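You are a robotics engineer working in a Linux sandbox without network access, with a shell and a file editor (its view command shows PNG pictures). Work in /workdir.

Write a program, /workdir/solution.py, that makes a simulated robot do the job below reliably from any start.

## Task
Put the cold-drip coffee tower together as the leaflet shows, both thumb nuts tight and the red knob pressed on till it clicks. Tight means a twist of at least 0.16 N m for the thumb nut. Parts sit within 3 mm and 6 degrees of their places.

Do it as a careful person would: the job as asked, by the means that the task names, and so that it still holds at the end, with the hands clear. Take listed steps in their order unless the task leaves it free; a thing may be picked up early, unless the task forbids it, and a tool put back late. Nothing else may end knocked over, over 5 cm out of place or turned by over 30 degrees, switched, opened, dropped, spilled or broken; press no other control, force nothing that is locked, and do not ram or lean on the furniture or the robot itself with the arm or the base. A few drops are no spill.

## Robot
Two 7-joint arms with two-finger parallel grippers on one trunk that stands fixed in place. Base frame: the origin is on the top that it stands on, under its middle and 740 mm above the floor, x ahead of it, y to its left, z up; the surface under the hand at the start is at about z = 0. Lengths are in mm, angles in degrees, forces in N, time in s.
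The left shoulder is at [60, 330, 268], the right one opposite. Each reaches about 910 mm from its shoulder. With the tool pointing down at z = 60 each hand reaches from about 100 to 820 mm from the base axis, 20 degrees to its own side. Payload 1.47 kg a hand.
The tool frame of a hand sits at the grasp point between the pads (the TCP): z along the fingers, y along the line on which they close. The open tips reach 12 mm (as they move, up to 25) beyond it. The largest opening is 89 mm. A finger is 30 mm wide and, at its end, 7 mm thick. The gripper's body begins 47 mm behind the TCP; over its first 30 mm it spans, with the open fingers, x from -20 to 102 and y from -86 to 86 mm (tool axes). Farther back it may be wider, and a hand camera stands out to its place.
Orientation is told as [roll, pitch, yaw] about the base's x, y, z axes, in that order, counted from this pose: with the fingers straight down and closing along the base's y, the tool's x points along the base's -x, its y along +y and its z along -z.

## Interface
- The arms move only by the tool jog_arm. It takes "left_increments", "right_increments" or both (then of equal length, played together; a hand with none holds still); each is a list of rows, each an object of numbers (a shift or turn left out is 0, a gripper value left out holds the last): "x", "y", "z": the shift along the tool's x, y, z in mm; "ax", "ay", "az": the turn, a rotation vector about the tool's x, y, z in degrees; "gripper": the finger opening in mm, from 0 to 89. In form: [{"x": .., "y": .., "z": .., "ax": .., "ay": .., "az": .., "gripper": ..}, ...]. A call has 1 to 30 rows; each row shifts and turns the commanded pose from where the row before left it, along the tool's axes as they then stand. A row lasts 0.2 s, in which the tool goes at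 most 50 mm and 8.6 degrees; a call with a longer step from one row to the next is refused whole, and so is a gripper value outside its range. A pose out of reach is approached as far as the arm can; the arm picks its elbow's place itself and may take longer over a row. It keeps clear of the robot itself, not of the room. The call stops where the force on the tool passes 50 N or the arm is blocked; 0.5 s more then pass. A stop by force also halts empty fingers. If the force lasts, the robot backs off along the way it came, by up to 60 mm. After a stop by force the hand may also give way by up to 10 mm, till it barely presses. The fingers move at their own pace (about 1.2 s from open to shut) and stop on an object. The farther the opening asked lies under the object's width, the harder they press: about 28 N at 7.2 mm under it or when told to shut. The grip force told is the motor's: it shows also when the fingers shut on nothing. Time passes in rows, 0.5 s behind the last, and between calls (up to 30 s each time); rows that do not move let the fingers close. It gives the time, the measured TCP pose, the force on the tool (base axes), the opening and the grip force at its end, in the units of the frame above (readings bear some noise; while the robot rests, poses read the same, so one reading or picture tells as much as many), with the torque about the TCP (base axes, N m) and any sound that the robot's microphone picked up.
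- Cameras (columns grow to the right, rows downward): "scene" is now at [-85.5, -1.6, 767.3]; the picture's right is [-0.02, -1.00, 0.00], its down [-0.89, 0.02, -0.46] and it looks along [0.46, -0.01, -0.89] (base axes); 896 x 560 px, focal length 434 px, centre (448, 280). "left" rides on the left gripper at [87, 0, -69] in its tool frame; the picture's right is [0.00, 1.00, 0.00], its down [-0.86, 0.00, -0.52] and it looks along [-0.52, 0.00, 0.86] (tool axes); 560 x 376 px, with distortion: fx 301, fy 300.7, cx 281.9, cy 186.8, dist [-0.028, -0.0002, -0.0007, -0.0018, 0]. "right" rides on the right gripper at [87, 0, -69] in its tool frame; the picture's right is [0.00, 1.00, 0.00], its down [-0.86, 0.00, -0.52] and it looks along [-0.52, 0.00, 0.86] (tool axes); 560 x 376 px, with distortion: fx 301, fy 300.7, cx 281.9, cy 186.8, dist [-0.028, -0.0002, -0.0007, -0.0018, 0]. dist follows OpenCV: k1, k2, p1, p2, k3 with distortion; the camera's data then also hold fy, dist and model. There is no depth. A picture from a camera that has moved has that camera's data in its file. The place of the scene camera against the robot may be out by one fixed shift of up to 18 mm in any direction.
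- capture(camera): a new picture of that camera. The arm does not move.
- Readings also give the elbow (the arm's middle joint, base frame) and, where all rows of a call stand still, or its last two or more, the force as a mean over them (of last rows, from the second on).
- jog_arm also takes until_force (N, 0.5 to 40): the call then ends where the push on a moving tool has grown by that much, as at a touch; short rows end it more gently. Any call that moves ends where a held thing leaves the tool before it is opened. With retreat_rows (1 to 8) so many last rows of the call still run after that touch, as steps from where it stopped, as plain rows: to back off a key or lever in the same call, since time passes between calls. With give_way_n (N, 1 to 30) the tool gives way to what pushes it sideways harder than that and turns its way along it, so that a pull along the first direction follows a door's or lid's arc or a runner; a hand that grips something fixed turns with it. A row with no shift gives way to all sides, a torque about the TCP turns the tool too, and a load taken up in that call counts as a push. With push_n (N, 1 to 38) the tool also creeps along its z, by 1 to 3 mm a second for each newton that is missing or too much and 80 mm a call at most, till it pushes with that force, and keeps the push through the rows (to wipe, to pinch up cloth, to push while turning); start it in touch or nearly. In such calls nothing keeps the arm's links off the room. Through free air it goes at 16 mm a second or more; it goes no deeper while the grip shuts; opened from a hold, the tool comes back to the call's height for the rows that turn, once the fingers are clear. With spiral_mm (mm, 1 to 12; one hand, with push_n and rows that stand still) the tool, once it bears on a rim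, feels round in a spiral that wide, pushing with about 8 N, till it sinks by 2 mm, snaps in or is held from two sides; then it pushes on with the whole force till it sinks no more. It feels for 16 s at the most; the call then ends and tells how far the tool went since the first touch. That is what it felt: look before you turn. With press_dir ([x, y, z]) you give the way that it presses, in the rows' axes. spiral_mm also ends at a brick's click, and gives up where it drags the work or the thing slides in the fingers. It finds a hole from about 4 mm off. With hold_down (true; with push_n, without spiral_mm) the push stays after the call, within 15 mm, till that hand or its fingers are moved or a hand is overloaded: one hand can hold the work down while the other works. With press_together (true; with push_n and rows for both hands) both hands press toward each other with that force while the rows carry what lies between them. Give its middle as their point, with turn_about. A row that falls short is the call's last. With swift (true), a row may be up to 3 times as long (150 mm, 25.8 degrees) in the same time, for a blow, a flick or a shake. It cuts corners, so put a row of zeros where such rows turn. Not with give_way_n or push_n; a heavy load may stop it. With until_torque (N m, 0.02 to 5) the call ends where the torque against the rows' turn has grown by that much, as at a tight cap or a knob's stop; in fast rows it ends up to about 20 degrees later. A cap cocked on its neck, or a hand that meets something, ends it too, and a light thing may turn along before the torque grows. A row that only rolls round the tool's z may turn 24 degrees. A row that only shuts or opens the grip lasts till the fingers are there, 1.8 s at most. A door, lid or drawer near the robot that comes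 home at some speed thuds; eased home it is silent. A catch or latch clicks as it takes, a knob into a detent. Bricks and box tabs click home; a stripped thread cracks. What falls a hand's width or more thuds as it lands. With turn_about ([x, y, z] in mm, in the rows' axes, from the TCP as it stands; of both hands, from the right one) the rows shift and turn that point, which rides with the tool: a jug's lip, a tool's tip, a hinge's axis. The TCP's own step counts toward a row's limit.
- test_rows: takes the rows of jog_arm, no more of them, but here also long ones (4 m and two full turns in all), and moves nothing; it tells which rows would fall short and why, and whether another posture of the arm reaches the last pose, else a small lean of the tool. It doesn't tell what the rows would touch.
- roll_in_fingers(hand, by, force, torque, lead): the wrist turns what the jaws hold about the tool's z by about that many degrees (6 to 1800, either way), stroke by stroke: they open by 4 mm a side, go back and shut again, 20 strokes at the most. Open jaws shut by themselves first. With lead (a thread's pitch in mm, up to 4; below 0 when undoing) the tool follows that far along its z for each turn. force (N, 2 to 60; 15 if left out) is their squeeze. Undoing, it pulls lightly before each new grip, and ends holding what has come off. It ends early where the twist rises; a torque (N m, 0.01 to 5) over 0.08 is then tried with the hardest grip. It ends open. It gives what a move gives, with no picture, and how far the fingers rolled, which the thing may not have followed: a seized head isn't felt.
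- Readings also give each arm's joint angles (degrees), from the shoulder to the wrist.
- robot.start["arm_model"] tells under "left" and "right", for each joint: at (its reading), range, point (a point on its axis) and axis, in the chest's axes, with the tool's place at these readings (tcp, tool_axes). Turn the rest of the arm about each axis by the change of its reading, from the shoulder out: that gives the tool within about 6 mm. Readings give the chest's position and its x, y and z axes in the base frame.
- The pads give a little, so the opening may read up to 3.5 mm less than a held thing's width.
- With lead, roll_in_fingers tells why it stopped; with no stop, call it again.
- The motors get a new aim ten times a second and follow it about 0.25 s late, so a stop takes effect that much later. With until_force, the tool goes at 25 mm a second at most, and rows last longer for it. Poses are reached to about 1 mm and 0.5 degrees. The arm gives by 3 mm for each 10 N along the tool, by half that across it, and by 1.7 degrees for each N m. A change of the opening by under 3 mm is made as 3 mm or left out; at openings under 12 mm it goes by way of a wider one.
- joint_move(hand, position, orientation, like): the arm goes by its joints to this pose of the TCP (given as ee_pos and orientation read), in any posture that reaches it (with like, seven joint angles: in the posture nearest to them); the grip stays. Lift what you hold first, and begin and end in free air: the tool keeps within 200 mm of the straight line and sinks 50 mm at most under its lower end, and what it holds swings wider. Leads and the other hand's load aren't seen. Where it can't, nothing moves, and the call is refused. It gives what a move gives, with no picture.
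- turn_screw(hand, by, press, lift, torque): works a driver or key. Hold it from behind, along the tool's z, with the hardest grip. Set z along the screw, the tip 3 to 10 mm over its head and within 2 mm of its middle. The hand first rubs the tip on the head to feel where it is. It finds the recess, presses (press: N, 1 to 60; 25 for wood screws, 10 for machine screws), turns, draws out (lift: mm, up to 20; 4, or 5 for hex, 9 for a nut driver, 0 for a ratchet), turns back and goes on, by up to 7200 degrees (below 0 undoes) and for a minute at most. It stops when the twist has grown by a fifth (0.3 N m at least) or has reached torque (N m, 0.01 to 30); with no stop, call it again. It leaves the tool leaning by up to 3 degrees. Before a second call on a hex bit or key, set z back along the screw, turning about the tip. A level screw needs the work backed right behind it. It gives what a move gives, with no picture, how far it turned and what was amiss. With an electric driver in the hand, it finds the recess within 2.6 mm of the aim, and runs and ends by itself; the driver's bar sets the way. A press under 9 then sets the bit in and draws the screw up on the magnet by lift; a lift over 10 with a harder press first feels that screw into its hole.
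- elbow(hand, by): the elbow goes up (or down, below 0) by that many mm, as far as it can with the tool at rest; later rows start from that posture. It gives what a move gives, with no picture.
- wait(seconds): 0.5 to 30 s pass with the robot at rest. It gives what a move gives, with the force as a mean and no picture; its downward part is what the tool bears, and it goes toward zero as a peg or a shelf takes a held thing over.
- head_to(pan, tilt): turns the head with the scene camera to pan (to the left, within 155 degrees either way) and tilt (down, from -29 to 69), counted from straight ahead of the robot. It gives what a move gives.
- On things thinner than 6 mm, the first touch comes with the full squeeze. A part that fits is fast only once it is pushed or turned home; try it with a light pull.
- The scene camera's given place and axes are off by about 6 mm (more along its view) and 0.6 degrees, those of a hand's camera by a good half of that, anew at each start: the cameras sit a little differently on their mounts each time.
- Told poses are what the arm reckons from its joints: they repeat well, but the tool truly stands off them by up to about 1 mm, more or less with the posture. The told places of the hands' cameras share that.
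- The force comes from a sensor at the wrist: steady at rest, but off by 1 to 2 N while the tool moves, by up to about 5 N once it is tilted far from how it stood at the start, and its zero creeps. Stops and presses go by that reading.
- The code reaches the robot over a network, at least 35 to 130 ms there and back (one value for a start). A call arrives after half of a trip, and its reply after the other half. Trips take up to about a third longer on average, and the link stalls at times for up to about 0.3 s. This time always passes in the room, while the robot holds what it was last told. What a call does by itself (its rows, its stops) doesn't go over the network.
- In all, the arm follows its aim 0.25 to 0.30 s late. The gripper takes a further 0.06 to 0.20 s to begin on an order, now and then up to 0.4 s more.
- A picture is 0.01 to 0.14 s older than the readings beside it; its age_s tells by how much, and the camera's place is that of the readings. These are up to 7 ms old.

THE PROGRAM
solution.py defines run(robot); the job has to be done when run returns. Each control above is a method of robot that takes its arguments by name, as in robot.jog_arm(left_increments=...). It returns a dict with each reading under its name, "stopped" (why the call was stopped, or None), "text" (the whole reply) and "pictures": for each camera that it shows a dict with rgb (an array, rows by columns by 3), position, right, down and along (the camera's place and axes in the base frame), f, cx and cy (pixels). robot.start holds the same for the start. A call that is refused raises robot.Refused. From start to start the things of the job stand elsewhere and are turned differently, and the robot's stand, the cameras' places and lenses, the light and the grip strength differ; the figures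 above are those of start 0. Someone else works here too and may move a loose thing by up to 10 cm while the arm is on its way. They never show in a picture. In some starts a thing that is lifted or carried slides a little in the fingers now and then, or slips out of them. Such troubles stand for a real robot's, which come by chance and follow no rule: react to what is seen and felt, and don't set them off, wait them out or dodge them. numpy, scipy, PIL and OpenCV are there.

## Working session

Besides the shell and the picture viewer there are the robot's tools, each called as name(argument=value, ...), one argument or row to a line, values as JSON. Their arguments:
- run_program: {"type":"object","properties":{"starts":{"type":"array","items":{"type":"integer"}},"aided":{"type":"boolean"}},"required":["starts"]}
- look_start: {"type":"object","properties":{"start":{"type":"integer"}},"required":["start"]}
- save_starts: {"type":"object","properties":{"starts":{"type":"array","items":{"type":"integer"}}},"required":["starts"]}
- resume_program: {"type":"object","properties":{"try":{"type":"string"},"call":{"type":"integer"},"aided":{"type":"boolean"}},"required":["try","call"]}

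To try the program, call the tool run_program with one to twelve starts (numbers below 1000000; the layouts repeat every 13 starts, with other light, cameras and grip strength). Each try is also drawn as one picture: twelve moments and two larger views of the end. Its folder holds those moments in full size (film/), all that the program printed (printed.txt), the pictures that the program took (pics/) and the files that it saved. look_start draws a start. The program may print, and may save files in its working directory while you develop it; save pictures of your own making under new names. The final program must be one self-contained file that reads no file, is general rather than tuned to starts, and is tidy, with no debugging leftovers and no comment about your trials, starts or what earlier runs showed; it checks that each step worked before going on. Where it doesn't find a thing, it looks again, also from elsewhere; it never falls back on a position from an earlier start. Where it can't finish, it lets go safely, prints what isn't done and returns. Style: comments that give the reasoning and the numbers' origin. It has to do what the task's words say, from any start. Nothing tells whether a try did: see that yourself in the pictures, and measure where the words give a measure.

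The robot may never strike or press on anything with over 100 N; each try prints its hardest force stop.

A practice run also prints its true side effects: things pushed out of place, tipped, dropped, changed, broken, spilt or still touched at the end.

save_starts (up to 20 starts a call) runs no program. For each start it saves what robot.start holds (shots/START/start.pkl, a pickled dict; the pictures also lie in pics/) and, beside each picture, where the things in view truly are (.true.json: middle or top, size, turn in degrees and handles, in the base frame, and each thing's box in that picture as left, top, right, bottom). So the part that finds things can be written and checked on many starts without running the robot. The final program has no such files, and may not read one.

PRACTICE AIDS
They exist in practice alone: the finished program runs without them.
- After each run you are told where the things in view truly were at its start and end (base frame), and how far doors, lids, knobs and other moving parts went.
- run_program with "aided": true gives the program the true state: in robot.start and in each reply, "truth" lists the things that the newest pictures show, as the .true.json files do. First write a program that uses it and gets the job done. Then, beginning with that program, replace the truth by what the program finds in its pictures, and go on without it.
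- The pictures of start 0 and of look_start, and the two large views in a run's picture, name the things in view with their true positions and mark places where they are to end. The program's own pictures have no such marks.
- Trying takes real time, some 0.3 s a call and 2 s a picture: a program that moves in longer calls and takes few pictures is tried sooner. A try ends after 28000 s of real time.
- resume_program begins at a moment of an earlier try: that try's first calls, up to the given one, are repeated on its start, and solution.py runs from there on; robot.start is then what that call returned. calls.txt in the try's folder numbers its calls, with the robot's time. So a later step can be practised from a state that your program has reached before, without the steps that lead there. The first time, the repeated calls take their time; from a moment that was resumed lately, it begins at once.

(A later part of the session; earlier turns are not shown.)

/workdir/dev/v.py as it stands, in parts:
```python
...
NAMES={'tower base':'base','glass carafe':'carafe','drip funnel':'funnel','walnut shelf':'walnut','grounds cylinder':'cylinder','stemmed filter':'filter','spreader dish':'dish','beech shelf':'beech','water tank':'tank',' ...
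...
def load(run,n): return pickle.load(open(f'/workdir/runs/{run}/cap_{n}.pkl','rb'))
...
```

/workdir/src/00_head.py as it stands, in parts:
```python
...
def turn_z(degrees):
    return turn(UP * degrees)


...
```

```bash
cd /workdir && ls runs runs/015* runs/015*/* | head -100; cat dev/v.py dev/show.py dev/wire.py; cat dev/x_ins.py
```

```text
runs/015_start130/calls.txt
runs/015_start130/film.png
runs/015_start130/log.txt
runs/015_start130/look_000.pkl
runs/015_start130/look_000.png
runs/015_start130/look_001.pkl
runs/015_start130/look_001.png
runs/015_start130/look_002.pkl
runs/015_start130/look_002.png
runs/015_start130/look_003.pkl
runs/015_start130/look_003.png
runs/015_start130/look_004.pkl
runs/015_start130/look_004.png
runs/015_start130/look_005.pkl
runs/015_start130/look_005.png
runs/015_start130/look_006.pkl
runs/015_start130/look_006.png
runs/015_start130/look_007.pkl
runs/015_start130/look_007.png
runs/015_start130/look_008.pkl
runs/015_start130/look_008.png
runs/015_start130/look_009.pkl
runs/015_start130/look_009.png
runs/015_start130/look_010.pkl
runs/015_start130/look_010.png
runs/015_start130/look_011.pkl
runs/015_start130/look_011.png
runs/015_start130/look_012.pkl
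runs/015_start130/look_012.png
runs/015_start130/look_013.pkl
runs/015_start130/look_013.png
runs/015_start130/look_014.pkl
runs/015_start130/look_014.png
runs/015_start130/look_015.pkl
runs/015_start130/look_015.png
runs/015_start130/look_016.pkl
runs/015_start130/look_016.png
runs/015_start130/look_017.pkl
runs/015_start130/look_017.png
runs/015_start130/look_018.pkl
runs/015_start130/look_018.png
runs/015_start130/look_019.pkl
runs/015_start130/look_019.png
runs/015_start130/look_020.pkl
runs/015_start130/look_020.png
runs/015_start130/look_021.pkl
runs/015_start130/look_021.png
runs/015_start130/look_022.pkl
runs/015_start130/look_022.png
runs/015_start130/look_023.pkl
runs/015_start130/look_023.png
runs/015_start130/look_024.pkl
runs/015_start130/look_024.png
runs/015_start130/look_025.pkl
runs/015_start130/look_025.png
runs/015_start130/look_026.pkl
runs/015_start130/look_026.png
runs/015_start130/look_027.pkl
runs/015_start130/look_027.png
runs/015_start130/look_028.pkl
runs/015_start130/look_028.png
runs/015_start130/look_029.pkl
runs/015_start130/look_029.png
runs/015_start130/look_030.pkl
runs/015_start130/look_030.png
runs/015_start130/look_031.pkl
runs/015_start130/look_031.png
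runs/015_start130/look_032.pkl
runs/015_start130/look_032.png
runs/015_start130/look_033.pkl
runs/015_start130/look_033.png
runs/015_start130/look_034.pkl
runs/015_start130/look_034.png
runs/015_start130/look_035.pkl
runs/015_start130/look_035.png
runs/015_start130/look_036.pkl
runs/015_start130/look_036.png
runs/015_start130/look_037.pkl
runs/015_start130/look_037.png
runs/015_start130/look_038.pkl
runs/015_start130/look_038.png
runs/015_start130/look_039.pkl
runs/015_start130/look_039.png
runs/015_start130/look_040.pkl
runs/015_start130/look_040.png
runs/015_start130/look_041.pkl
runs/015_start130/look_041.png
runs/015_start130/look_042.pkl
runs/015_start130/look_042.png
runs/015_start130/look_043.pkl
runs/015_start130/look_043.png
runs/015_start130/look_044.pkl
runs/015_start130/look_044.png
runs/015_start130/look_045.pkl
runs/015_start130/look_045.png
runs/015_start130/look_046.pkl
runs/015_start130/look_046.png
runs/015_start130/look_047.pkl
runs/015_start130/look_047.png
runs/015_start130/look_048.pkl
import glob,pickle,time,sys
for _f in sorted(glob.glob('/workdir/src/*.py')): exec(compile(open(_f).read(),_f,'exec'))
np.set_printoptions(precision=2,suppress=True,linewidth=170)
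NAMES={'tower base':'base','glass carafe':'carafe','drip funnel':'funnel','walnut shelf':'walnut','grounds cylinder':'cylinder','stemmed filter':'filter','spreader dish':'dish','beech shelf':'beech','water tank':'tank','drip valve':'valve','tank lid':'lid','thumb nut':'nut','valve knob':'knob','draining holder':'holder','leaflet':'leaflet'}
def truth_things(tr): return [Thing(NAMES[t['name']],[t['centre'][0],t['centre'][1],t['foot_top_z'][0]],t['yaw']) for t in tr if t['name'] in NAMES]
def load(run,n): return pickle.load(open(f'/workdir/runs/{run}/cap_{n}.pkl','rb'))
def rpy2R(o): return Rotation.from_euler('xyz',o,degrees=True).as_matrix()@DOWN
def hview(d,h):
    s=d['state']; return View(d['pictures'][h],[fingers(s[h+'_ee_pos'],rpy2R(s[h+'_orientation']),s[h+'_grip_width'])])
def overlay(view,things,S=3,box=None,reach=2):
    im=cv2.resize(view.rgb[:,:,::-1],None,fx=S,fy=S,interpolation=cv2.INTER_CUBIC)
    for t in things:
        pts,n,o,_=model_edges(t,view,[x for x in things if x is not t])
        for p in view.project(t.world(pts)): 
            x,y=((p+.5)*S-.5).round().astype(int); im[y:y+1+(S>3),x:x+1+(S>3)]=(255,0,255)
    if box is not None: im=im[box[1]*S:box[3]*S,box[0]*S:box[2]*S]
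    return im

def shape_rows(builders,theta):
    """d(edge offset)/d(theta) for the last fit; builders: kind -> f(theta dict) -> solids"""
    out=[]
    for view,thing,pts,owner,away,own,colours in LAST:
        J=np.zeros((len(pts),len(theta)))
        f=builders.get(thing.kind)
        for j,name in enumerate(theta):
            if name.startswith('bias_'): J[:,j]=colours==name[5:]; continue
            if f is None: continue
            A=f(theta,thing); B=f({**theta,name:theta[name]+1},thing); D=np.zeros_like(pts)
            for i,(a,b) in enumerate(zip(A,B)):
                m=owner==i
                if not m.any(): continue
                p=pts[m]; n=away[m]; sh=np.clip((p[:,2]-a.z0)/(a.z1-a.z0),0,1)
                d=n*((b.r0-a.r0)*(1-sh)+(b.r1-a.r1)*sh+np.abs(n[:,:2])@(b.half-a.half))[:,None]
                for (x,r),(x2,r2) in zip(a.holes,b.holes):
                    hm=np.abs(np.linalg.norm(p[:,:2]+n[:,:2]*r-a.at-(x,0),axis=1))<.05
                    d[hm]=-n[hm]*(r2-r)+(x2-x,0,0)
                d[:,2]+=(b.z0-a.z0)*(1-sh)+(b.z1-a.z1)*sh; d[:,:2]+=b.at-a.at
                D[m]=d
            J[:,j]=np.einsum('ij,ij->i',own,D)
        out.append(J)
    return np.vstack(out)
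def schur(J,cut=1.5):
    rows,e,w,_,spread,total=fit.last
    w=w*np.clip(1-(e/cut)**2,0,1)**2; A=rows*spread/1.5; J=J/1.5; e=e/1.5
    pr=np.divide(total,spread,out=np.zeros_like(total),where=spread>0)
    H=np.linalg.inv(A.T@(A*w[:,None])+np.eye(len(spread))); C=J.T@(A*w[:,None])
    return J.T@(J*w[:,None])-C@H@C.T, J.T@(w*e)-C@H@(A.T@(w*e)-pr)

import re,os
def note(*a): pass
class L: pass
def look(run,i):
    o=L(); d=pickle.load(open(f'/workdir/runs/{run}/look_{i:03d}.pkl','rb')); o.d=d; h=o.side=d['camera']; s=d['state']
    pic=dict(d['pic'],rgb=np.ascontiguousarray(cv2.imread(f'/workdir/runs/{run}/look_{i:03d}.png')[:,:,::-1]))
    o.tower=[Thing(k,p,R=R) for k,p,R in d['tower']]; o.loose=[Thing(k,p,R=R) for k,p,R in d['loose']]; o.held=None
    if h=='scene': o.view=View(pic); return o
    p,R=o.pose=np.array(s[h+'_ee_pos']),rpy2R(s[h+'_orientation']); r,dn,al=d['cam'][1]@R.T
    o.view=View(dict(pic,position=p+R@d['cam'][0],right=r,down=dn,along=al),[fingers(p,R,s[h+'_grip_width'])]); o.view.correct(d['mount']); o.mount=d['mount']
    if d['held']: k,hp,hR=d['held']; o.held=Thing(k,hp,R=hR).carried_by(p,R)
    return o
def events(run):
    out=[]; kind=None
    for l in open(f'/workdir/runs/{run}/log.txt'):
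        m=re.match(r'\d+ #(\d+) (\w+) (\w*)',l)
        if not m: continue
        if m[2]=='plan': kind=m[3]
        out.append((int(m[1]),m[2],kind,l))
    return out
"""show.py RUN:i[:x0,y0,x1,y1] ... -> tmp/a.png (overlay of held/tower)"""
import sys; exec(open('/workdir/dev/v.py').read())
ims=[]; S=int(os.environ.get('S',2)); per=int(os.environ.get('N',3))
for a in sys.argv[1:]:
    run,i,*b=a.split(':'); run=glob.glob(f'/workdir/runs/{run}*')[0].split('/')[-1] if not os.path.isdir('/workdir/runs/'+run) else run
    o=look(run,int(i)); box=[int(x) for x in b[0].split(',')] if b else None
    ts=([o.held] if o.held else [])+([] if os.environ.get('H') else o.tower+[t for t in o.loose if t.kind!='leaflet'])
    im=overlay(o.view,[] if os.environ.get('RAW') else ts,S,box).copy(); cv2.putText(im,f'{run[-6:]}:{i}',(3,14),0,.5,(0,255,255),1); ims.append(im)
h=max(i.shape[0] for i in ims); w=max(i.shape[1] for i in ims)
ims=[cv2.copyMakeBorder(i,0,h-i.shape[0],0,w-i.shape[1],0) for i in ims]; per=min(per,len(ims))
ims+=[np.zeros_like(ims[0])]*(-len(ims)%per)
cv2.imwrite('/workdir/tmp/a.png',np.vstack([np.hstack(ims[k:k+per]) for k in range(0,len(ims),per)]))
import sys,re
run,pat=sys.argv[1:3]
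for l in open(f'/workdir/runs/{run}/wire.txt'):
    if re.search(pat,l):
        head,_,t=l.strip().partition(' -> '); side='left' if 'left' in head else 'right' if 'right' in head else ''
        keep=[]
        for x in t.split(' | '):
            if re.match(r'(chest|head pan|stops so far|\w+ joints allow|\w+_elbow|\w+_joint angles|\w+_mean force)',x): continue
            if re.match('(left|right)_',x):
                if side and not x.startswith(side): continue
                x=x.split('_',1)[1]
            keep.append(x)
        print(re.sub(r"'(position|orientation|like)': \[[^]]*\],? ?",'',head)[:90],'->',' | '.join(keep))
import re
def run(robot):
    out=open('log.txt','w')
    def call(tag,**kw):
        try: r=robot.jog_arm(**kw)
        except robot.Refused as e:
            out.write(f'{tag} REFUSED {e}\n'); return None
        extra=[l for l in r['text'].split('\n') if not re.match(r'(left|right|chest|head|t:)',l)]
        out.write(f"{tag} t={r['t']} p={r['left_ee_pos']} o={r['left_orientation']} f={r['left_force']} tq={r['left_wrist_torque']} w={r['left_grip_width']} {extra}\n"); out.flush()
        return r
    import numpy as np, cv2
    from scipy.spatial.transform import Rotation
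    p0=np.array(robot.start['left_ee_pos']); R=Rotation.from_euler('xyz',robot.start['left_orientation'],degrees=True).as_matrix()@np.diag([-1.,1,-1])
    def goto(r,p,tag):
        d=(p-np.array(r['left_ee_pos']))@R
        return call(tag,left_increments=[{'z':d[2]/2},{'z':d[2]/2},{'x':d[0]+2,'y':d[1]+2,'z':-3},{'x':-2,'y':-2,'z':3},{},{}])
    r=robot.start; k=0
    modes=[dict(spiral_mm=2,push_n=8),dict(give_way_n=1,push_n=10),dict(spiral_mm=3,push_n=6),dict(give_way_n=2,push_n=14)]
    for off in ((1.0,0),(0,1.8),(-2.8,0.5)):
        for m in modes:
            out.write(f'--- {off} {m}\n')
            r=goto(r,p0+R@np.array([off[0],off[1],0]),'at')
            r=call('touch',left_increments=[{'z':1}]*12,until_force=4)
            r=call('feel',left_increments=[{}]*(1 if 'spiral_mm' in m else 20),**m) or r
            r=call('sync',left_increments=[{'z':1.5}]*22,until_force=8)
            if k%4==3:
                pic=robot.capture(camera='left')['pictures']['left']; cv2.imwrite(f'x{k}.png',pic['rgb'][:,:,::-1])
            k+=1
```

View /workdir/start0/pics/000_scene.png

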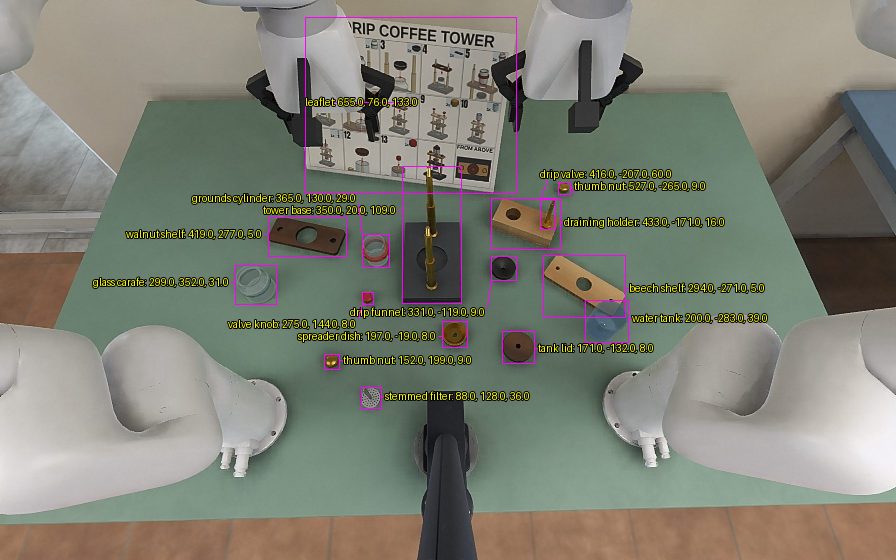

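```bash
cd /workdir && grep -v -E 'found|refined|pull|  line|tower ' runs/015_start139/log.txt | cut -c1-170 | head -150
```

```text
54 #9 calibrated left [ 3.6  -0.22 -6.97  0.32 -0.4  -0.03  0.07] 0.87 [290.28   0.57  -0.06] 104.61
86 #15 calibrated right [-5.07  0.69 -3.67 -0.02  0.34  0.29  0.06] 0.88 [289.13   0.68  -0.04] 104.63
86 #16 scene 0.86 [ 0.76 -0.54  0.09 -0.08 -0.11  0.12  0.  ]
121 #23 valve [4.289946496486664, 9.099214166402817]
121 #23 plan carafe left [  0.   0. 320.  65.] 9.69 True
148 #25 hover 0.64 [442.79  51.17  -0.05] 0.00
159 #26 held 0.54 [-0.46 -0.05 76.27] 43.90
162 #26 place [  0.   0. 315.  57.] 3.94
166 #27 in hand 0.55 [-0.08  0.1  -0.02] [-0.06 -0.14 -0.  ]
180 #28 in hand 0.55 [ 0.01  0.02 -0.01] [-0.05 -0.02 -0.  ]
188 #28 down False -0.54 [ 0.55 -0.57 -0.54] [-4.1  5.4 13.9] [0.14 0.04 0.04]
195 #29 check 0.60 [-0.88 -0.68 15.39]
195 #29 plan funnel left [  0.   0. 290.  68.] 9.66 True
202 #31 hover 0.99 [115.67 -43.9   -0.1 ] 0.00
212 #32 held 0.84 [-0.41 -0.3  31.71] 47.20
214 #32 place [  0.   0. 250.  60.] 4.75
219 #33 in hand 0.97 [-0.16  0.1   0.15] [-0.01  0.14  0.  ]
229 #34 in hand 0.99 [-0.06  0.03  0.11] [-0.   0.1  0. ]
229 #34 onto 0.64 [0.37 0.43 0.06]
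243 #34 down False -0.67 [ 0.56 -0.56 -0.66] [-3.   2.3 10.9] [0.11 0.1  0.02]
249 #35 check 0.90 [-1.76 -0.75 70.14]
249 #35 plan walnut left [ 0.    0.   76.65 78.  ] 8.21 True
258 #37 hover 0.87 [314.97 268.81   0.05] 76.78
268 #38 held 0.92 [ 0.14 -0.12 23.11] 58.00
270 #38 place [  0.     0.   284.46  70.  ] 2.34
277 #39 in hand 0.95 [ 0.12  0.03 -0.15] [-0.   -0.02 -0.01]
282 #40 in hand 0.96 [ 0.05  0.   -0.04] [-0.    0.02 -0.01]
301 #40 down True 0.58 [0.01 0.36 0.58] [-0.4  0.2  0.7] [ 0.05  0.   -0.02]
306 #41 check 0.93 [ -0.32  -0.03 118.3 ]
306 #41 plan cylinder left [  0.   0. 340.  62.] 9.88 True
311 #43 hover 0.89 [439.61 208.86  -0.55] 0.00
321 #44 held 0.84 [-0.05 -0.05 67.21] 41.20
324 #44 place [  0.   0. 305.  54.] 7.91
329 #45 in hand 0.51 [1.11 0.04 0.16] [ 0.08 -0.25  0.  ]
337 #46 in hand 0.53 [-0.07  0.03  0.07] [-0.01 -0.09  0.  ]
337 #46 onto 0.76 [0.04 0.3  0.02]
349 #46 down True 1.36 [ 0.41 -0.69  1.36] [ 0.  -0.5  0.3] [ 0.02 -0.02 -0.01]
354 #47 check 0.59 [-0.51 -0.14 99.1 ]
354 #47 plan filter left [-15.   0. 330.  26.] 8.82 False
367 #49 hover 0.91 [218.61 242.72   0.02] 0.00
376 #50 held 0.96 [13.61 -0.28 82.31] 6.00
388 #51 in hand 0.79 [ 0.48  0.2  -0.05] [-0.04  0.04  0.01]
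394 #51 put down [431.05  59.82   0.58] [430.  60.   0.]
398 #51 plan filter left [  0.   0. 320.  26.] 9.76 True
401 #53 hover 0.83 [431.25  59.47  -0.03] -9.83
411 #54 held 0.88 [-0.35 -0.13 82.92] 6.00
414 #54 place [  0.   0. 305.  18.] 7.91
417 #55 in hand 0.86 [ 0.13 -0.03  0.03] [0.   0.01 0.  ]
423 #56 in hand 0.84 [-0.2  -0.02  0.02] [-0.02  0.02  0.  ]
423 #56 onto 0.63 [-0.09  0.14 -0.  ]
440 #56 down True 4.14 [ 0.47 -1.44  4.14] [-0.7  0.2  0.5] [0.07 0.   0.  ]
442 #57 in hand 0.86 [ 1.05 -0.01  0.07] [-0.01 -0.    0.  ]
442 #57 onto 0.64 [ 0.31 -0.45 -0.04]
450 #57 down True 3.88 [-0.58  0.75  3.87] [-0.4 -0.2  0.5] [ 0.01 -0.07  0.  ]
452 #58 in hand 0.81 [0.34 0.18 0.03] [ 0.02  0.   -0.  ]
452 #58 onto 0.58 [-0.36  1.83  0.01]
460 #58 down True 3.95 [-0.11 -0.32  3.94] [-0.3 -0.3  0.7] [ 0.03 -0.02  0.  ]
462 #59 in hand 0.87 [0.47 0.   0.03] [ 0.03  0.01 -0.  ]
462 #59 onto 0.62 [-0.35  0.35 -0.02]
470 #59 down True 3.73 [-0.51 -0.59  3.7 ] [-0.4 -0.4  0.3] [ 0.04 -0.09 -0.01]
472 #60 in hand 0.87 [ 0.96 -0.06  0.07] [ 0.02  0.01 -0.  ]
472 #60 onto 0.60 [-0.17  0.08 -0.02]
482 #60 down True 3.67 [ 0.77 -0.44  3.63] [-0.5 -0.8  0.4] [ 0.01 -0.04  0.  ]
484 #61 in hand 0.84 [0.37 0.26 0.03] [-0.01  0.02  0.  ]
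484 #61 onto 0.63 [ 0.16  0.1  -0.03]
492 #61 down True 3.67 [-0.06 -0.78  3.6 ] [-0.4 -1.   0.7] [-0.01 -0.06  0.  ]
494 #62 in hand 0.88 [ 0.74 -0.3   0.05] [0.01 0.02 0.  ]
494 #62 onto 0.59 [-0.56 -0.22 -0.02]
501 #62 down True 3.51 [ 0.53 -0.45  3.45] [-0.6 -0.6  0.5] [ 0.03 -0.06  0.  ]
503 #63 in hand 0.85 [-1.03 -0.04 -0.05] [-0.02 -0.01  0.  ]
503 #63 onto 0.62 [ 0.36  0.28 -0.03]
511 #63 down True 3.36 [ 0.92 -1.51  3.3 ] [-0.6 -0.3  0.7] [ 0.06 -0.08  0.01]
513 #64 in hand 0.90 [-1.09  0.06 -0.06] [ 0.02  0.01 -0.  ]
513 #64 onto 0.65 [-0.2  -0.06 -0.03]
525 #64 down True 3.43 [-0.62  0.08  3.37] [-0.5 -0.5  0.3] [ 0.03 -0.07  0.01]
527 #65 in hand 0.89 [0.81 0.25 0.05] [-0.02  0.03  0.  ]
527 #65 onto 0.61 [ 0.13  0.1  -0.02]
535 #65 down True 3.21 [-0.45 -0.37  3.11] [-0.1 -0.6 -0.2] [ 0.   -0.11  0.  ]
539 #65 TROUBLE the filter doesn't go into its seat
543 #66 in hand 0.43 [ 0.05 -0.24  0.01] [-0.03 -0.02  0.  ]
549 #66 put down [429.87  59.44   5.4 ] [430.  60.   0.]
589 #73 plan filter left [  0.   0. 320.  26.] 9.77 True
600 #75 TROUBLE the holder is no longer where it was
637 #82 plan filter right [ 0.  0. 50. 26.] 9.38 True
650 #84 hover 0.83 [427.41  60.32   0.11] -9.82
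660 #85 held 0.90 [-0.89 -0.03 83.36] 6.00
662 #85 place [ 0.  0. 55. 18.] 7.92
666 #86 in hand 0.88 [0.05 0.07 0.04] [0.02 0.03 0.  ]
672 #87 in hand 0.88 [-0.14  0.03  0.04] [0.01 0.04 0.  ]
672 #87 onto 0.72 [-0.31 -0.54  0.  ]
686 #87 down False -0.25 [ 0.99  0.54 -0.24] [-1.1 -3.3 10.2] [-0.01  0.09  0.02]
692 #88 check 0.77 [  2.54  -0.95 101.73]
692 #88 plan dish right [ 0.  0. 80. 66.] 9.90 True
698 #90 hover 0.85 [123.63  67.76  -0.02] 0.00
707 #91 held 0.60 [ 0.06 -0.48 31.06] 45.20
709 #91 place [ 0.  0. 55. 58.] 7.92
716 #92 in hand 0.70 [-0.55  0.65  0.1 ] [-0.01  0.13  0.  ]
722 #93 in hand 0.89 [-0.05  0.1   0.17] [-0.02  0.13  0.  ]
722 #93 onto 0.96 [-0.13 -0.55  0.01]
731 #93 down True -0.63 [ 0.51 -0.56 -0.62] [ 0.3 -0.7  0.3] [0.05 0.04 0.01]
736 #94 check 0.96 [  1.33  -0.97 149.05]
736 #94 plan beech left [  0.     0.   255.51  78.  ] 8.88 True
753 #96 hover 0.95 [ 272.01 -191.79    0.41] 75.09
762 #97 held 0.96 [ 0.38 -0.07 23.37] 58.00
765 #97 place [  0.     0.   284.82  70.  ] 7.68
770 #98 in hand 0.95 [-0.03 -0.02 -0.02] [-0.   -0.05  0.05]
774 #99 in hand 0.94 [-0.05  0.01  0.  ] [ 0.01 -0.01 -0.02]
782 #99 down True 0.85 [ 0.83 -0.48  0.85] [-0.5 -0.7  0.6] [ 0.05 -0.09  0.  ]
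786 #100 check 0.97 [ -0.34  -0.49 196.49]
786 #100 plan nut right [  0.   0. 320.  44.] 8.46 True
804 #102 hover 0.72 [115.76 122.95   0.01] 0.00
813 #103 held 0.84 [ 0.47  0.15 31.13] 23.70
815 #103 place [ 0.  0. 50. 36.] 7.72
822 #104 in hand 0.91 [-0.15 -0.04  0.06] [0.   0.03 0.  ]
825 #105 in hand 0.80 [-0.07 -0.01  0.06] [0.   0.02 0.  ]
835 #105 down False -0.35 [-0.06 -0.27 -0.35] [-3.3 -4.7 11.6] [-0.05  0.18  0.05]
847 #105 grip 23.10 [-0.08  0.31  0.98] [ 0.5 -0.4 -0.3] [0.08 0.06 0.04]
855 #105 stroke 0 False -120.13 0.00 [ 0.32  0.21 -0.22] [-1.6 -2.7  6.4] [0.01 0.15 0.04]
863 #105 grip 23.10 [-0.08  0.21 -0.62] [1.3 1.5 0. ] [0.09 0.08 0.03]
870 #105 stroke 1 False -120.03 0.01 [ 0.32  0.21 -1.22] [-2.2 -2.3  6.3] [0.03 0.1  0.04]
879 #105 grip 23.10 [-0.18  0.71 -2.52] [ 0.4 -0.5 -0.2] [0.08 0.03 0.02]
887 #105 stroke 2 False -119.98 0.02 [ 0.52 -0.09 -3.42] [-0.8 -1.5  4.8] [0.06 0.07 0.04]
895 #105 grip 23.10 [ 0.22  0.51 -4.42] [ 0.  -1.3 -0.6] [0.02 0.04 0.02]
903 #105 stroke 3 False -120.16 0.02 [ 0.12  0.21 -5.12] [-1.3 -1.8  4.5] [0.04 0.06 0.04]
912 #105 grip 23.10 [-0.08  0.41 -5.22] [ 0.6 -0.4  0. ] [0.06 0.06 0.02]
917 #105 stroke 4 True 35.23 -0.04 [ 0.42  0.71 -5.42] [-0.1  0.1  0.1] [ 0.05  0.   -0.02]
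980 #105 grip 23.70 [-0.08  0.31  0.08] [1.2 1.7 0. ] [0.13 0.03 0.03]
988 #105 stroke 5 False -120.09 0.02 [ 0.42 -0.09 -1.12] [ 1.7 -0.5  3.9] [0.09 0.05 0.05]
996 #105 grip 23.70 [-0.08  0.21 -1.42] [ 1.   2.  -0.1] [0.14 0.   0.05]
1003 #105 stroke 6 False -119.75 -0.01 [ 0.52 -0.29 -2.62] [ 1.5 -0.7  3.7] [0.08 0.07 0.04]
1011 #105 grip 23.10 [ 0.22  0.11 -2.72] [1.2 1.7 0. ] [0.16 0.04 0.03]
1019 #105 stroke 7 False -119.91 0.01 [ 0.32  0.01 -3.72] [ 1.9 -1.1  4.4] [0.1  0.05 0.04]
1027 #105 grip 23.10 [ 0.22  0.21 -4.52] [ 0.3 -1.1 -0.1] [0.04 0.07 0.03]
1035 #105 stroke 8 False -120.01 0.02 [ 0.32  0.01 -5.52] [ 1.8 -1.   4.5] [0.05 0.08 0.05]
1044 #105 grip 23.10 [ 0.02  0.11 -5.42] [ 0.1 -0.1  2.6] [0.07 0.07 0.02]
1048 #105 stroke 9 True 73.83 0.00 [ 0.22  0.31 -5.42] [ 0.4 -0.3  0.1] [0.09 0.02 0.02]
1073 #106 check 0.79 [-57.98  -0.24 205.93]
1073 #106 plan nut right [ 0.  0.  0. 44.] 9.35 True
1079 #108 hover 0.50 [ 353.95 -322.93   -0.04] 0.00
1088 #109 held 0.44 [-2.5   0.09 31.11] 23.70
1090 #109 place [ 0.  0. 60. 36.] 7.88
1099 #110 in hand 0.96 [-0.28  0.01  0.05] [0.   0.04 0.  ]
1103 #111 in hand 0.91 [-0.07 -0.01  0.07] [0.   0.03 0.  ]
1114 #111 down False 0.06 [ 0.03 -0.31  0.07] [-1.8 -6.3 11.2] [0.05 0.14 0.05]
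1126 #111 grip 23.10 [ 0.41  0.12 -0.12] [ 0.4 -2.1 -0.1] [0.11 0.06 0.03]
1134 #111 stroke 0 False -120.10 0.02 [-0.19  0.12 -0.82] [-0.1 -2.1  3.5] [0.13 0.13 0.05]
1142 #111 grip 23.10 [ 0.41  0.12 -0.92] [ 0.4 -1.2 -0.4] [0.13 0.05 0.03]
1150 #111 stroke 1 False -120.40 0.02 [ 0.01  0.52 -1.62] [-0.5 -2.3  3.9] [0.08 0.1  0.05]
1158 #111 grip 23.10 [-0.19  0.02 -2.62] [ 0.4 -1.  -0.2] [0.15 0.05 0.02]
1167 #111 stroke 2 False -120.33 0.02 [ 0.21 -0.18 -3.52] [-0.4 -2.6  4. ] [0.1  0.06 0.04]
```

```bash
cd /workdir && ls runs; cat runs/016*/log.txt | cut -c1-330 | head -50
```

```text
002_start1
003_start8
004_start8
006_start1
006_start8
007_start1
008_start13
008_start16
008_start17
008_start18
008_start20
008_start23
009_start13
009_start16
009_start26
010_start13
011_start16
011_start18
011_start22
011_start26
012_start130
012_start133
012_start136
012_start140
013_start3
014_start9
015_start130
015_start131
015_start135
015_start139
016_start130
--- (1.0, 0) {'spiral_mm': 2, 'push_n': 8}
at t=353.5 p=[351.7, 18.9, 198.6] o=[0.1, -0.3, 135.1] f=[0.1, -0.4, -0.6] tq=[0.04, 0.02, 0.02] w=41.1 []
touch t=356.0 p=[351.3, 19.6, 192.2] o=[0.1, -0.3, 135.1] f=[0.0, 0.1, -0.2] tq=[-0.01, 0.08, 0.01] w=41.1 ["stopped in row 9 (left hand): the force on the tool changed by as much as was asked; the commanded pose now lies on the row's line, as far along as the tool got"]
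feel t=360.0 p=[350.0, 20.1, 163.8] o=[-0.1, -0.3, 135.2] f=[0.6, 0.1, 0.4] tq=[0.0, 0.07, 0.01] w=41.1 ['the left tool went since the first touch: [-1.1, 0.9, -28.1]', 'stopped in row 1 (left hand): it sank and bears again, or is held from two sides; the commanded pose is now the measured one']
sync t=361.5 p=[350.0, 19.9, 163.8] o=[-0.1, -0.3, 135.1] f=[0.3, -0.1, 0.0] tq=[0.0, 0.05, 0.0] w=41.1 ["stopped in row 4 (left hand): the force on the tool changed by as much as was asked; the commanded pose now lies on the row's line, as far along as the tool got"]
--- (1.0, 0) {'give_way_n': 1, 'push_n': 10}
at t=363.3 p=[351.5, 18.7, 197.9] o=[-0.1, -0.3, 135.1] f=[0.0, -0.1, -0.4] tq=[0.02, 0.01, 0.01] w=41.1 []
touch t=365.8 p=[350.8, 19.0, 191.6] o=[-0.1, -0.4, 135.1] f=[-0.3, -0.2, 0.2] tq=[0.03, 0.05, 0.01] w=41.1 ["stopped in row 10 (left hand): the force on the tool changed by as much as was asked; the commanded pose now lies on the row's line, as far along as the tool got"]
feel t=370.4 p=[349.7, 20.5, 163.7] o=[0.0, -0.2, 135.1] f=[0.1, -0.7, 9.0] tq=[-0.03, -0.18, -0.02] w=41.1 []
sync t=371.7 p=[349.5, 20.6, 163.7] o=[0.0, -0.2, 135.1] f=[-0.2, 0.0, 0.4] tq=[0.04, 0.03, 0.0] w=41.1 ["stopped in row 4 (left hand): the force on the tool changed by as much as was asked; the commanded pose now lies on the row's line, as far along as the tool got"]
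--- (1.0, 0) {'spiral_mm': 3, 'push_n': 6}
at t=373.5 p=[351.0, 18.4, 198.4] o=[0.0, -0.2, 135.1] f=[0.2, -0.4, -0.5] tq=[0.06, 0.04, 0.01] w=41.1 []
touch t=376.0 p=[351.1, 18.6, 192.1] o=[0.0, -0.2, 135.1] f=[-0.1, -0.1, 0.1] tq=[0.04, 0.06, 0.0] w=41.1 ["stopped in row 9 (left hand): the force on the tool changed by as much as was asked; the commanded pose now lies on the row's line, as far along as the tool got"]
feel t=381.1 p=[350.1, 20.4, 163.7] o=[0.0, -0.3, 135.1] f=[-0.4, -0.2, 0.7] tq=[0.01, -0.01, 0.0] w=41.1 ['the left tool went since the first touch: [-1.1, 1.9, -28.2]', 'stopped in row 1 (left hand): it sank and bears again, or is held from two sides; the commanded pose is now the measured one']
sync t=382.3 p=[350.2, 20.3, 163.6] o=[0.0, -0.2, 135.1] f=[-0.2, -0.3, 0.6] tq=[0.03, 0.0, 0.0] w=41.1 ["stopped in row 3 (left hand): the force on the tool changed by as much as was asked; the commanded pose now lies on the row's line, as far along as the tool got"]
--- (1.0, 0) {'give_way_n': 2, 'push_n': 14}
at t=384.1 p=[351.4, 18.9, 198.7] o=[0.0, -0.3, 135.1] f=[0.6, -0.5, -0.7] tq=[0.07, 0.11, 0.02] w=41.1 []
touch t=386.6 p=[351.0, 19.1, 192.1] o=[0.0, -0.3, 135.1] f=[-0.1, -0.1, -0.6] tq=[0.04, 0.09, 0.01] w=41.1 ["stopped in row 9 (left hand): the force on the tool changed by as much as was asked; the commanded pose now lies on the row's line, as far along as the tool got"]
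feel t=391.2 p=[348.6, 21.0, 163.8] o=[0.0, -0.2, 135.1] f=[-0.7, 0.9, 13.5] tq=[0.12, 0.11, -0.01] w=41.1 []
sync t=392.7 p=[348.3, 21.0, 163.8] o=[0.0, -0.1, 135.1] f=[-0.4, 0.0, 0.7] tq=[0.05, 0.03, 0.01] w=41.1 ["stopped in row 5 (left hand): the force on the tool changed by as much as was asked; the commanded pose now lies on the row's line, as far along as the tool got"]
--- (0, 1.8) {'spiral_mm': 2, 'push_n': 8}
at t=394.6 p=[350.1, 18.6, 198.2] o=[0.0, -0.1, 135.1] f=[0.3, -0.1, -0.5] tq=[0.01, 0.05, 0.02] w=41.1 []
touch t=397.1 p=[349.6, 18.5, 191.5] o=[0.0, -0.2, 135.1] f=[0.3, -0.4, -0.3] tq=[0.09, 0.13, 0.01] w=41.1 ["stopped in row 10 (left hand): the force on the tool changed by as much as was asked; the commanded pose now lies on the row's line, as far along as the tool got"]
feel t=401.5 p=[348.5, 19.6, 163.8] o=[-0.1, -0.2, 135.1] f=[0.2, 0.1, 0.9] tq=[0.08, 0.03, 0.01] w=41.1 ['the left tool went since the first touch: [-1.5, 1.1, -27.7]', 'stopped in row 1 (left hand): it sank and bears again, or is held from two sides; the commanded pose is now the measured one']
sync t=403.0 p=[348.7, 19.3, 163.7] o=[-0.1, -0.2, 135.1] f=[-0.1, -0.4, 0.5] tq=[0.07, 0.03, 0.0] w=41.1 ["stopped in row 5 (left hand): the force on the tool changed by as much as was asked; the commanded pose now lies on the row's line, as far along as the tool got"]
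--- (0, 1.8) {'give_way_n': 1, 'push_n': 10}
at t=404.8 p=[349.6, 18.0, 198.1] o=[-0.1, -0.2, 135.1] f=[0.4, -0.1, -0.5] tq=[0.01, 0.08, 0.01] w=41.1 []
touch t=407.3 p=[349.5, 18.3, 191.6] o=[-0.1, -0.2, 135.1] f=[0.3, 0.3, -0.6] tq=[0.03, 0.11, 0.01] w=41.1 ["stopped in row 10 (left hand): the force on the tool changed by as much as was asked; the commanded pose now lies on the row's line, as far along as the tool got"]
feel t=411.9 p=[348.5, 19.7, 163.7] o=[-0.2, -0.3, 135.2] f=[0.5, -0.2, 9.6] tq=[0.0, -0.05, 0.02] w=41.1 []
sync t=413.4 p=[347.8, 20.4, 163.8] o=[-0.2, -0.2, 135.3] f=[1.5, -1.1, 0.0] tq=[0.04, 0.04, 0.03] w=41.1 ["stopped in row 4 (left hand): the force on the tool changed by as much as was asked; the commanded pose now lies on the row's line, as far along as the tool got"]
--- (0, 1.8) {'spiral_mm': 3, 'push_n': 6}
at t=415.2 p=[348.4, 18.8, 197.9] o=[-0.2, -0.9, 134.8] f=[0.1, -0.1, -0.9] tq=[0.02, 0.03, 0.01] w=41.1 []
touch t=417.9 p=[349.0, 18.9, 190.4] o=[-0.2, -0.9, 134.8] f=[0.7, 0.0, 0.2] tq=[0.06, 0.07, 0.02] w=41.1 ["stopped in row 11 (left hand): the force on the tool changed by as much as was asked; the commanded pose now lies on the row's line, as far along as the tool got"]
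feel t=422.4 p=[348.3, 19.6, 163.7] o=[0.0, -1.0, 134.7] f=[0.3, 0.2, 0.2] tq=[0.0, 0.01, 0.0] w=41.1 ['the left tool went since the first touch: [-0.5, 0.9, -26.5]', 'stopped in row 1 (left hand): it sank and bears again, or is held from two sides; the commanded pose is now the measured one']
sync t=423.9 p=[348.6, 19.1, 163.7] o=[0.1, -1.0, 134.7] f=[0.1, -0.2, 0.4] tq=[0.02, 0.03, -0.01] w=41.1 ["stopped in row 5 (left hand): the force on the tool changed by as much as was asked; the commanded pose now lies on the row's line, as far along as the tool got"]
--- (0, 1.8) {'give_way_n': 2, 'push_n': 14}
at t=425.7 p=[349.1, 17.9, 197.8] o=[0.1, -1.1, 134.7] f=[0.3, -0.3, -0.2] tq=[0.05, 0.07, 0.0] w=41.1 []
touch t=428.3 p=[349.4, 18.9, 190.2] o=[0.1, -1.1, 134.7] f=[-0.2, 0.2, 0.0] tq=[0.04, 0.01, 0.0] w=41.1 ["stopped in row 10 (left hand): the force on the tool changed by as much as was asked; the commanded pose now lies on the row's line, as far along as the tool got"]
feel t=432.9 p=[347.9, 20.5, 163.6] o=[0.1, -0.6, 134.7] f=[-0.5, -1.2, 12.8] tq=[0.08, 0.08, 0.07] w=41.1 []
sync t=434.2 p=[347.9, 20.6, 163.6] o=[0.0, -0.7, 134.7] f=[0.0, 0.2, 0.8] tq=[0.04, 0.01, 0.01] w=41.1 ["stopped in row 4 (left hand): the force on the tool changed by as much as was asked; the commanded pose now lies on the row's line, as far along as the tool got"]
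--- (-2.8, 0.5) {'spiral_mm': 2, 'push_n': 8}
at t=436.1 p=[348.7, 21.4, 198.0] o=[0.1, -0.7, 134.7] f=[0.2, -0.3, -0.5] tq=[0.03, 0.04, 0.0] w=41.1 []
touch t=439.1 p=[348.4, 21.0, 185.5] o=[0.1, -0.7, 134.7] f=[0.2, -0.4, -0.8] tq=[0.06, 0.04, 0.01] w=41.1 []
feel t=457.8 p=[350.4, 20.4, 162.7] o=[-0.1, -0.4, 133.8] f=[0.9, 1.3, 5.9] tq=[0.05, 0.21, 0.03] w=41.1 ['the left tool went since the first touch: [1.7, -0.5, -0.8]']
sync t=459.0 p=[349.9, 19.9, 162.7] o=[-0.1, -0.5, 134.7] f=[-0.2, 0.1, 1.0] tq=[0.05, 0.04, -0.01] w=41.1 ["stopped in row 4 (left hand): the force on the tool changed by as much as was asked; the commanded pose now lies on the row's line, as far along as the tool got"]
--- (-2.8, 0.5) {'give_way_n': 1, 'push_n': 10}
at t=460.9 p=[347.9, 20.8, 198.3] o=[-0.1, -0.4, 134.7] f=[0.2, -0.3, -0.6] tq=[0.04, 0.04, -0.01] w=41.1 []
touch t=463.9 p=[348.2, 21.1, 185.7] o=[0.0, -0.4, 134.7] f=[0.6, -0.9, -0.9] tq=[-0.04, 0.02, 0.0] w=41.1 []
feel t=468.5 p=[348.4, 21.6, 162.7] o=[0.2, -0.2, 134.7] f=[1.0, -0.6, 9.2] tq=[0.05, -0.03, -0.04] w=41.1 []
sync t=469.9 p=[348.2, 21.8, 162.8] o=[0.2, 0.0, 134.8] f=[3.3, -3.3, -1.6] tq=[-0.06, -0.07, -0.02] w=41.1 ["stopped in row 4 (left hand): the force on the tool changed by as much as was asked; the commanded pose now lies on the row's line, as far along as the tool got"]
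```

```bash
cd /workdir && cat > dev/ends.py <<'EOF'
"""ends.py PREFIX: true places of the tower's parts relative to the base, from the last aided looks"""
import sys; exec(open('/workdir/dev/v.py').read())
for run in sorted(glob.glob(f'/workdir/runs/{sys.argv[1]}*')):
    seen={}
    for f in sorted(glob.glob(run+'/look_*.pkl'))[-14:]:
        for t in pickle.load(open(f,'rb'))['truth'] or []:
            k=NAMES.get(t['name'])
            if k: seen[k+('' if k!='nut' else str(int(t['centre'][1]//40)))]=t
    if 'base' not in seen: continue
    b=seen['base']; R=turn_z(b['yaw'])
    print(run[-12:],' '.join('%s(%.1f,%.1f,%.1f)'%(k,*((np.array(t['centre'])-b['centre'])@R)[:2],t['foot_top_z'][0]) for k,t in seen.items() if k not in('base','leaflet','holder')))
if len(sys.argv)>2: print(t)
EOF
python3 dev/ends.py 015 x; python3 dev/wire.py 015_start139 'heard|snap' | tail -3 | cut -c1-400; python3 dev/wire.py 015_start131 'left the tool' | cut -c1-500; grep -v -E 'found|refined|pull|  line|tower |grip|stroke' runs/015_start139/log.txt | cut -c1-140 | tail -42
```

```text
015_start130 carafe(1.0,0.0,16.0) walnut(0.0,0.0,118.0) cylinder(1.0,1.0,98.0) filter(1.0,0.0,102.0) dish(1.0,1.0,150.0) beech(0.0,-1.0,196.0) tank(0.0,-1.0,186.0) valve(0.0,-2.0,178.0) lid(0.0,-2.0,258.0) nut0(58.0,0.0,206.0) knob(0.0,-2.0,277.0)
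015_start131 carafe(0.0,1.0,16.0) funnel(1.0,1.0,71.0) walnut(0.0,0.0,118.0) cylinder(0.0,0.0,98.0) filter(7.9,-7.1,100.0) dish(-1.9,3.0,145.0) beech(365.6,-25.4,0.0) tank(103.5,140.2,0.0) valve(239.9,50.8,6.0) lid(114.1,-168.0,0.0) nut5(-232.2,-237.0,0.0) nut3(-131.0,-110.7,0.0) knob(193.2,-276.4,0.0)
015_start135 carafe(0.0,0.0,16.0) funnel(-0.9,1.1,71.0) walnut(0.0,0.0,118.0) cylinder(-1.1,-0.9,98.0) filter(0.0,0.0,102.0) dish(-0.1,-1.0,150.0) beech(0.0,0.0,196.0) tank(0.1,1.0,186.0) valve(0.1,1.0,178.0) lid(1.1,0.9,258.0) nut3(58.1,-0.0,206.0) nut6(-58.1,0.0,206.0) knob(0.1,1.0,276.0)
015_start139 carafe(1.2,0.7,16.0) funnel(1.2,0.7,71.0) walnut(-1.0,0.2,118.0) cylinder(-1.0,0.2,98.0) filter(-1.0,0.2,102.0) dish(-1.0,0.2,150.0) beech(0.0,0.0,196.0) tank(0.2,1.0,186.0) valve(-0.7,1.2,178.0) lid(-0.7,1.2,258.0) nut1(-57.7,-0.0,206.0) nut-2(58.0,1.0,206.0) knob(-0.7,1.2,276.0)
{'name': 'leaflet', 'centre': [639.0, 82.0, 133.0], 'size': [420.0, 193.0, 265.0], 'yaw': -95.0, 'tilt': 0, 'foot_top_z': [0.0, 265.0]}
jog_arm {'right_increments': 3} -> t: 1570.9 | ee_pos: [294.1, 6.3, 305.4] | orientation: [-0.1, -14.9, -125.2] | force: [-0.6, -2.4, 13.7] | wrist_torque: [-0.04, 0.08, 0.04] | grip_width: 19.6 | gripper_force: 26.0 | heard: snap
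joint_move {'hand': 'left', } -> t: 659.5 | ee_pos: [332.6, -3.0, 317.2] | orientation: [-0.3, -0.2, 129.8] | force: [-0.2, 0.1, 0.7] | wrist_torque: [-0.02, -0.04, 0.01] | grip_width: 35.6 | gripper_force: 0.0 | heard: thud | stopped (left hand): the held thing left the tool; the commanded pose is now the measured one
1090 #109 place [ 0.  0. 60. 36.] 7.88
1099 #110 in hand 0.96 [-0.28  0.01  0.05] [0.   0.04 0.  ]
1103 #111 in hand 0.91 [-0.07 -0.01  0.07] [0.   0.03 0.  ]
1114 #111 down False 0.06 [ 0.03 -0.31  0.07] [-1.8 -6.3 11.2] [0.05 0.14 0.05]
1361 #112 check 0.73 [ 57.86  -0.49 205.93]
1361 #112 plan tank right [-30.   0.  60.  76.] 8.63 True
1372 #114 hover 0.51 [ 120.32 -200.38   -0.01] -0.00
1381 #115 held 0.61 [26.01 -0.05 66.22] 55.60
1383 #115 place [-30.   0.  55.  68.] 7.97
1390 #116 in hand 0.60 [ 0.57  0.03 -0.19] [ 0.01 -0.08 -0.  ]
1394 #117 in hand 0.61 [ 0.03 -0.11 -0.05] [ 0.05 -0.06 -0.03]
1394 #117 onto 0.64 [-0.34  0.1   0.03]
1406 #117 down True 0.55 [-0.03  0.12  0.54] [-0.4 -1.   0.6] [0.09 0.   0.03]
1410 #118 check 0.30 [ -2.4    1.61 185.56]
1410 #118 plan valve right [ 0.  0. 10. 28.] 9.78 True
1416 #120 hover 0.79 [ 432.73 -233.91    5.98] -0.00
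1426 #121 held 0.70 [  0.6   -0.39 112.35] 8.10
1429 #121 place [ 0.  0. 55. 20.] 7.90
1435 #122 in hand 0.77 [-0.61 -0.17  0.05] [ 0.13 -0.18 -0.  ]
1441 #123 in hand 0.75 [-0.21  0.03  0.04] [ 0.04 -0.09 -0.  ]
1441 #123 onto 0.56 [ 1.21  1.42 -0.05]
1455 #123 down False -0.83 [ 0.91  0.6  -0.84] [-0.6 -2.4  9.3] [0.09 0.02 0.05]
1460 #124 check 0.77 [ -0.79  -0.37 178.34]
1460 #124 plan lid right [-15.   0.  80.  76.] 8.83 True
1470 #126 hover 0.67 [ 104.92 -147.04   -0.43] -0.00
1479 #127 held 0.55 [-0.02 -0.24 31.98] 55.60
1481 #127 place [-15.   0.  55.  68.] 7.93
1490 #128 in hand 0.77 [-0.33  0.12  0.24] [ 0.02  0.15 -0.  ]
1494 #129 in hand 0.78 [-0.17  0.06  0.16] [ 0.01  0.1  -0.  ]
1494 #129 onto 0.85 [ 0.1  -0.58  0.01]
1512 #129 down True -0.02 [-0.17 -0.3   0.02] [-0.9 -0.5  0.5] [ 0.04 -0.08  0.04]
1516 #130 check 0.90 [ -1.43  -0.56 256.79]
1516 #130 plan knob right [-15.   0.  40.  40.] 9.87 True
1529 #132 hover 0.98 [396.35 -48.45  -0.11] -0.00
1537 #133 held 0.49 [ 1.67 -0.08 31.57] 19.60
1540 #133 place [-15.   0.  55.  32.] 7.94
1546 #134 in hand 0.79 [-1.81  0.22  0.25] [ 0.    0.02 -0.  ]
1550 #135 in hand 0.82 [-0.23  0.01  0.07] [ 0.  0. -0.]
1550 #135 onto 0.46 [-0.26 -0.09  0.01]
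1564 #135 down False -6.69 [ 0.11 -0.29 -6.7 ] [-0.2 -0.6  0. ] [ 0.07 -0.02  0.03]
1582 #136 check 0.83 [ -0.47  -0.6  275.86]
1587 #136 END cpu 143.23
```

```bash
cd /workdir && cat dev/t_slides.py dev/t_held.py; time python3 dev/t_slides.py 2>&1 | tail -40 | cut -c1-170
```

```text
exec(open('/workdir/dev/v.py').read())
import multiprocessing as mp
def job(a):
    run,i,kind=a; o=look(run,i)
    if o.held is None: return
    p,R=o.pose; oth=o.tower+o.loose; part=o.held
    if part.is_round: part.R=part.R@turn_z(bearing(part.R.T@R[:,1])-90)
    y=0 if part.is_round else 1; t=part.moved(part.p)
    qt,=fit([(t,(1,1,.3,.3,.3,y))],[o.view],oth,reaches=(4,3,2,2)); best=(0,)
    for dz in (0,6):
        w=part.moved(part.p-dz*UP); q,=fit([(w,(4,.5,4,.4,3,y))],[o.view],oth,reaches=(14,10,6,4,3,2,2))
        if q>best[0]: best=(q,w)
    if best[0]>qt+.1: 
        w=best[1]; g=part.local(p+15*R[:,2])
        return '%s %d %s t=%.0f %.2f->%.2f shift at grip (tool) %s turn %s'%(run,i,kind,o.d['state']['t'],qt,best[0],(w.world(g)-part.world(g))@R,turn_vector(w.R@part.R.T)@R)
jobs=[(run,i,k) for run in sys.argv[1:] for i,ev,k,line in events(run) if ev=='in']
with mp.Pool(2) as P:
    for r in P.map(job,jobs):
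        if r: print(r)
exec(open('/workdir/dev/v.py').read())
import multiprocessing as mp
def align(part,R):
    if part.is_round:
        y=part.R.T@R[:,1]; part.R=part.R@turn_z(bearing(y)-90)
    return part
def swung(part,pivot,R,dx,dz,rot):
    Q=turn(R[:,1]*rot); return part.moved(pivot+Q@(part.p-pivot)+dx*R[:,0]+dz*R[:,2],Q@part.R)
def job(a):
    run,i,kind=a; o=look(run,i); p,R=o.pose; oth=o.tower+o.loose; part=align(o.held,R); piv=p+15*R[:,2]
    y=0 if part.is_round else 1
    q0,=fit([(part,(1,1,.3,.3,.3,y))],[o.view],oth,reaches=(4,3,2,2))
    res=[]
    for sl in ((0,0,0),(0,3,0),(0,6,0),(0,10,0),(5,0,0),(-5,0,0),(0,0,8),(0,0,-8),(3,3,-15)):
        pri=swung(part,piv,R,*[-x for x in sl]); t=pri.moved(pri.p)
        qt,=fit([(t,(1,1,.3,.3,.3,y))],[o.view],oth,reaches=(4,3,2,2))
        best=(0,None); t0=time.time()
        for st in STARTS:
            w=swung(pri,piv,R,*st); q,=fit([(w,SP+(y,))],[o.view],oth,reaches=RE)
            if q>best[0]: best=(q,w)
        w=best[1] or t
        res.append((qt,best[0],length(w.p-part.p),np.degrees(np.arccos(min(1,w.R[:,2]@part.R[:,2]))),length(t.p-part.p),time.time()-t0))
    return kind,run[-3:],i,q0,np.array(res)
STARTS=eval(sys.argv[1]); SP=eval(sys.argv[2]); RE=eval(sys.argv[3])
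jobs=[]
for run in sys.argv[4:]:
    seen={}
    for i,ev,k,line in events(run):
        if ev=='in' and seen.get(k,0)<2: seen[k]=seen.get(k,0)+1; jobs.append((run,i,k))
with mp.Pool(2) as P: out=P.map(job,jobs)
for kind in dict.fromkeys(s.kind for s in STEPS):
    r=np.array([o[4] for o in out if o[0]==kind])
    if not len(r): continue
    ok=(r[:,:,2]<2)&(r[:,:,3]<3.5)
    print('%-8s n=%d q0 %.2f | still: gain max %.2f err %s | ok %s | gain min %s | t %.1f'%(kind,len(r),r[:,0,0].mean(),(r[:,0,1]-r[:,0,0]).max(),r[:,0,2].round(1),ok.sum(0),(r[:,1:,1]-r[:,1:,0]).min(0),r[:,:,5].mean()))
real	0m1.564s
user	0m0.603s
sys	0m0.068s
```

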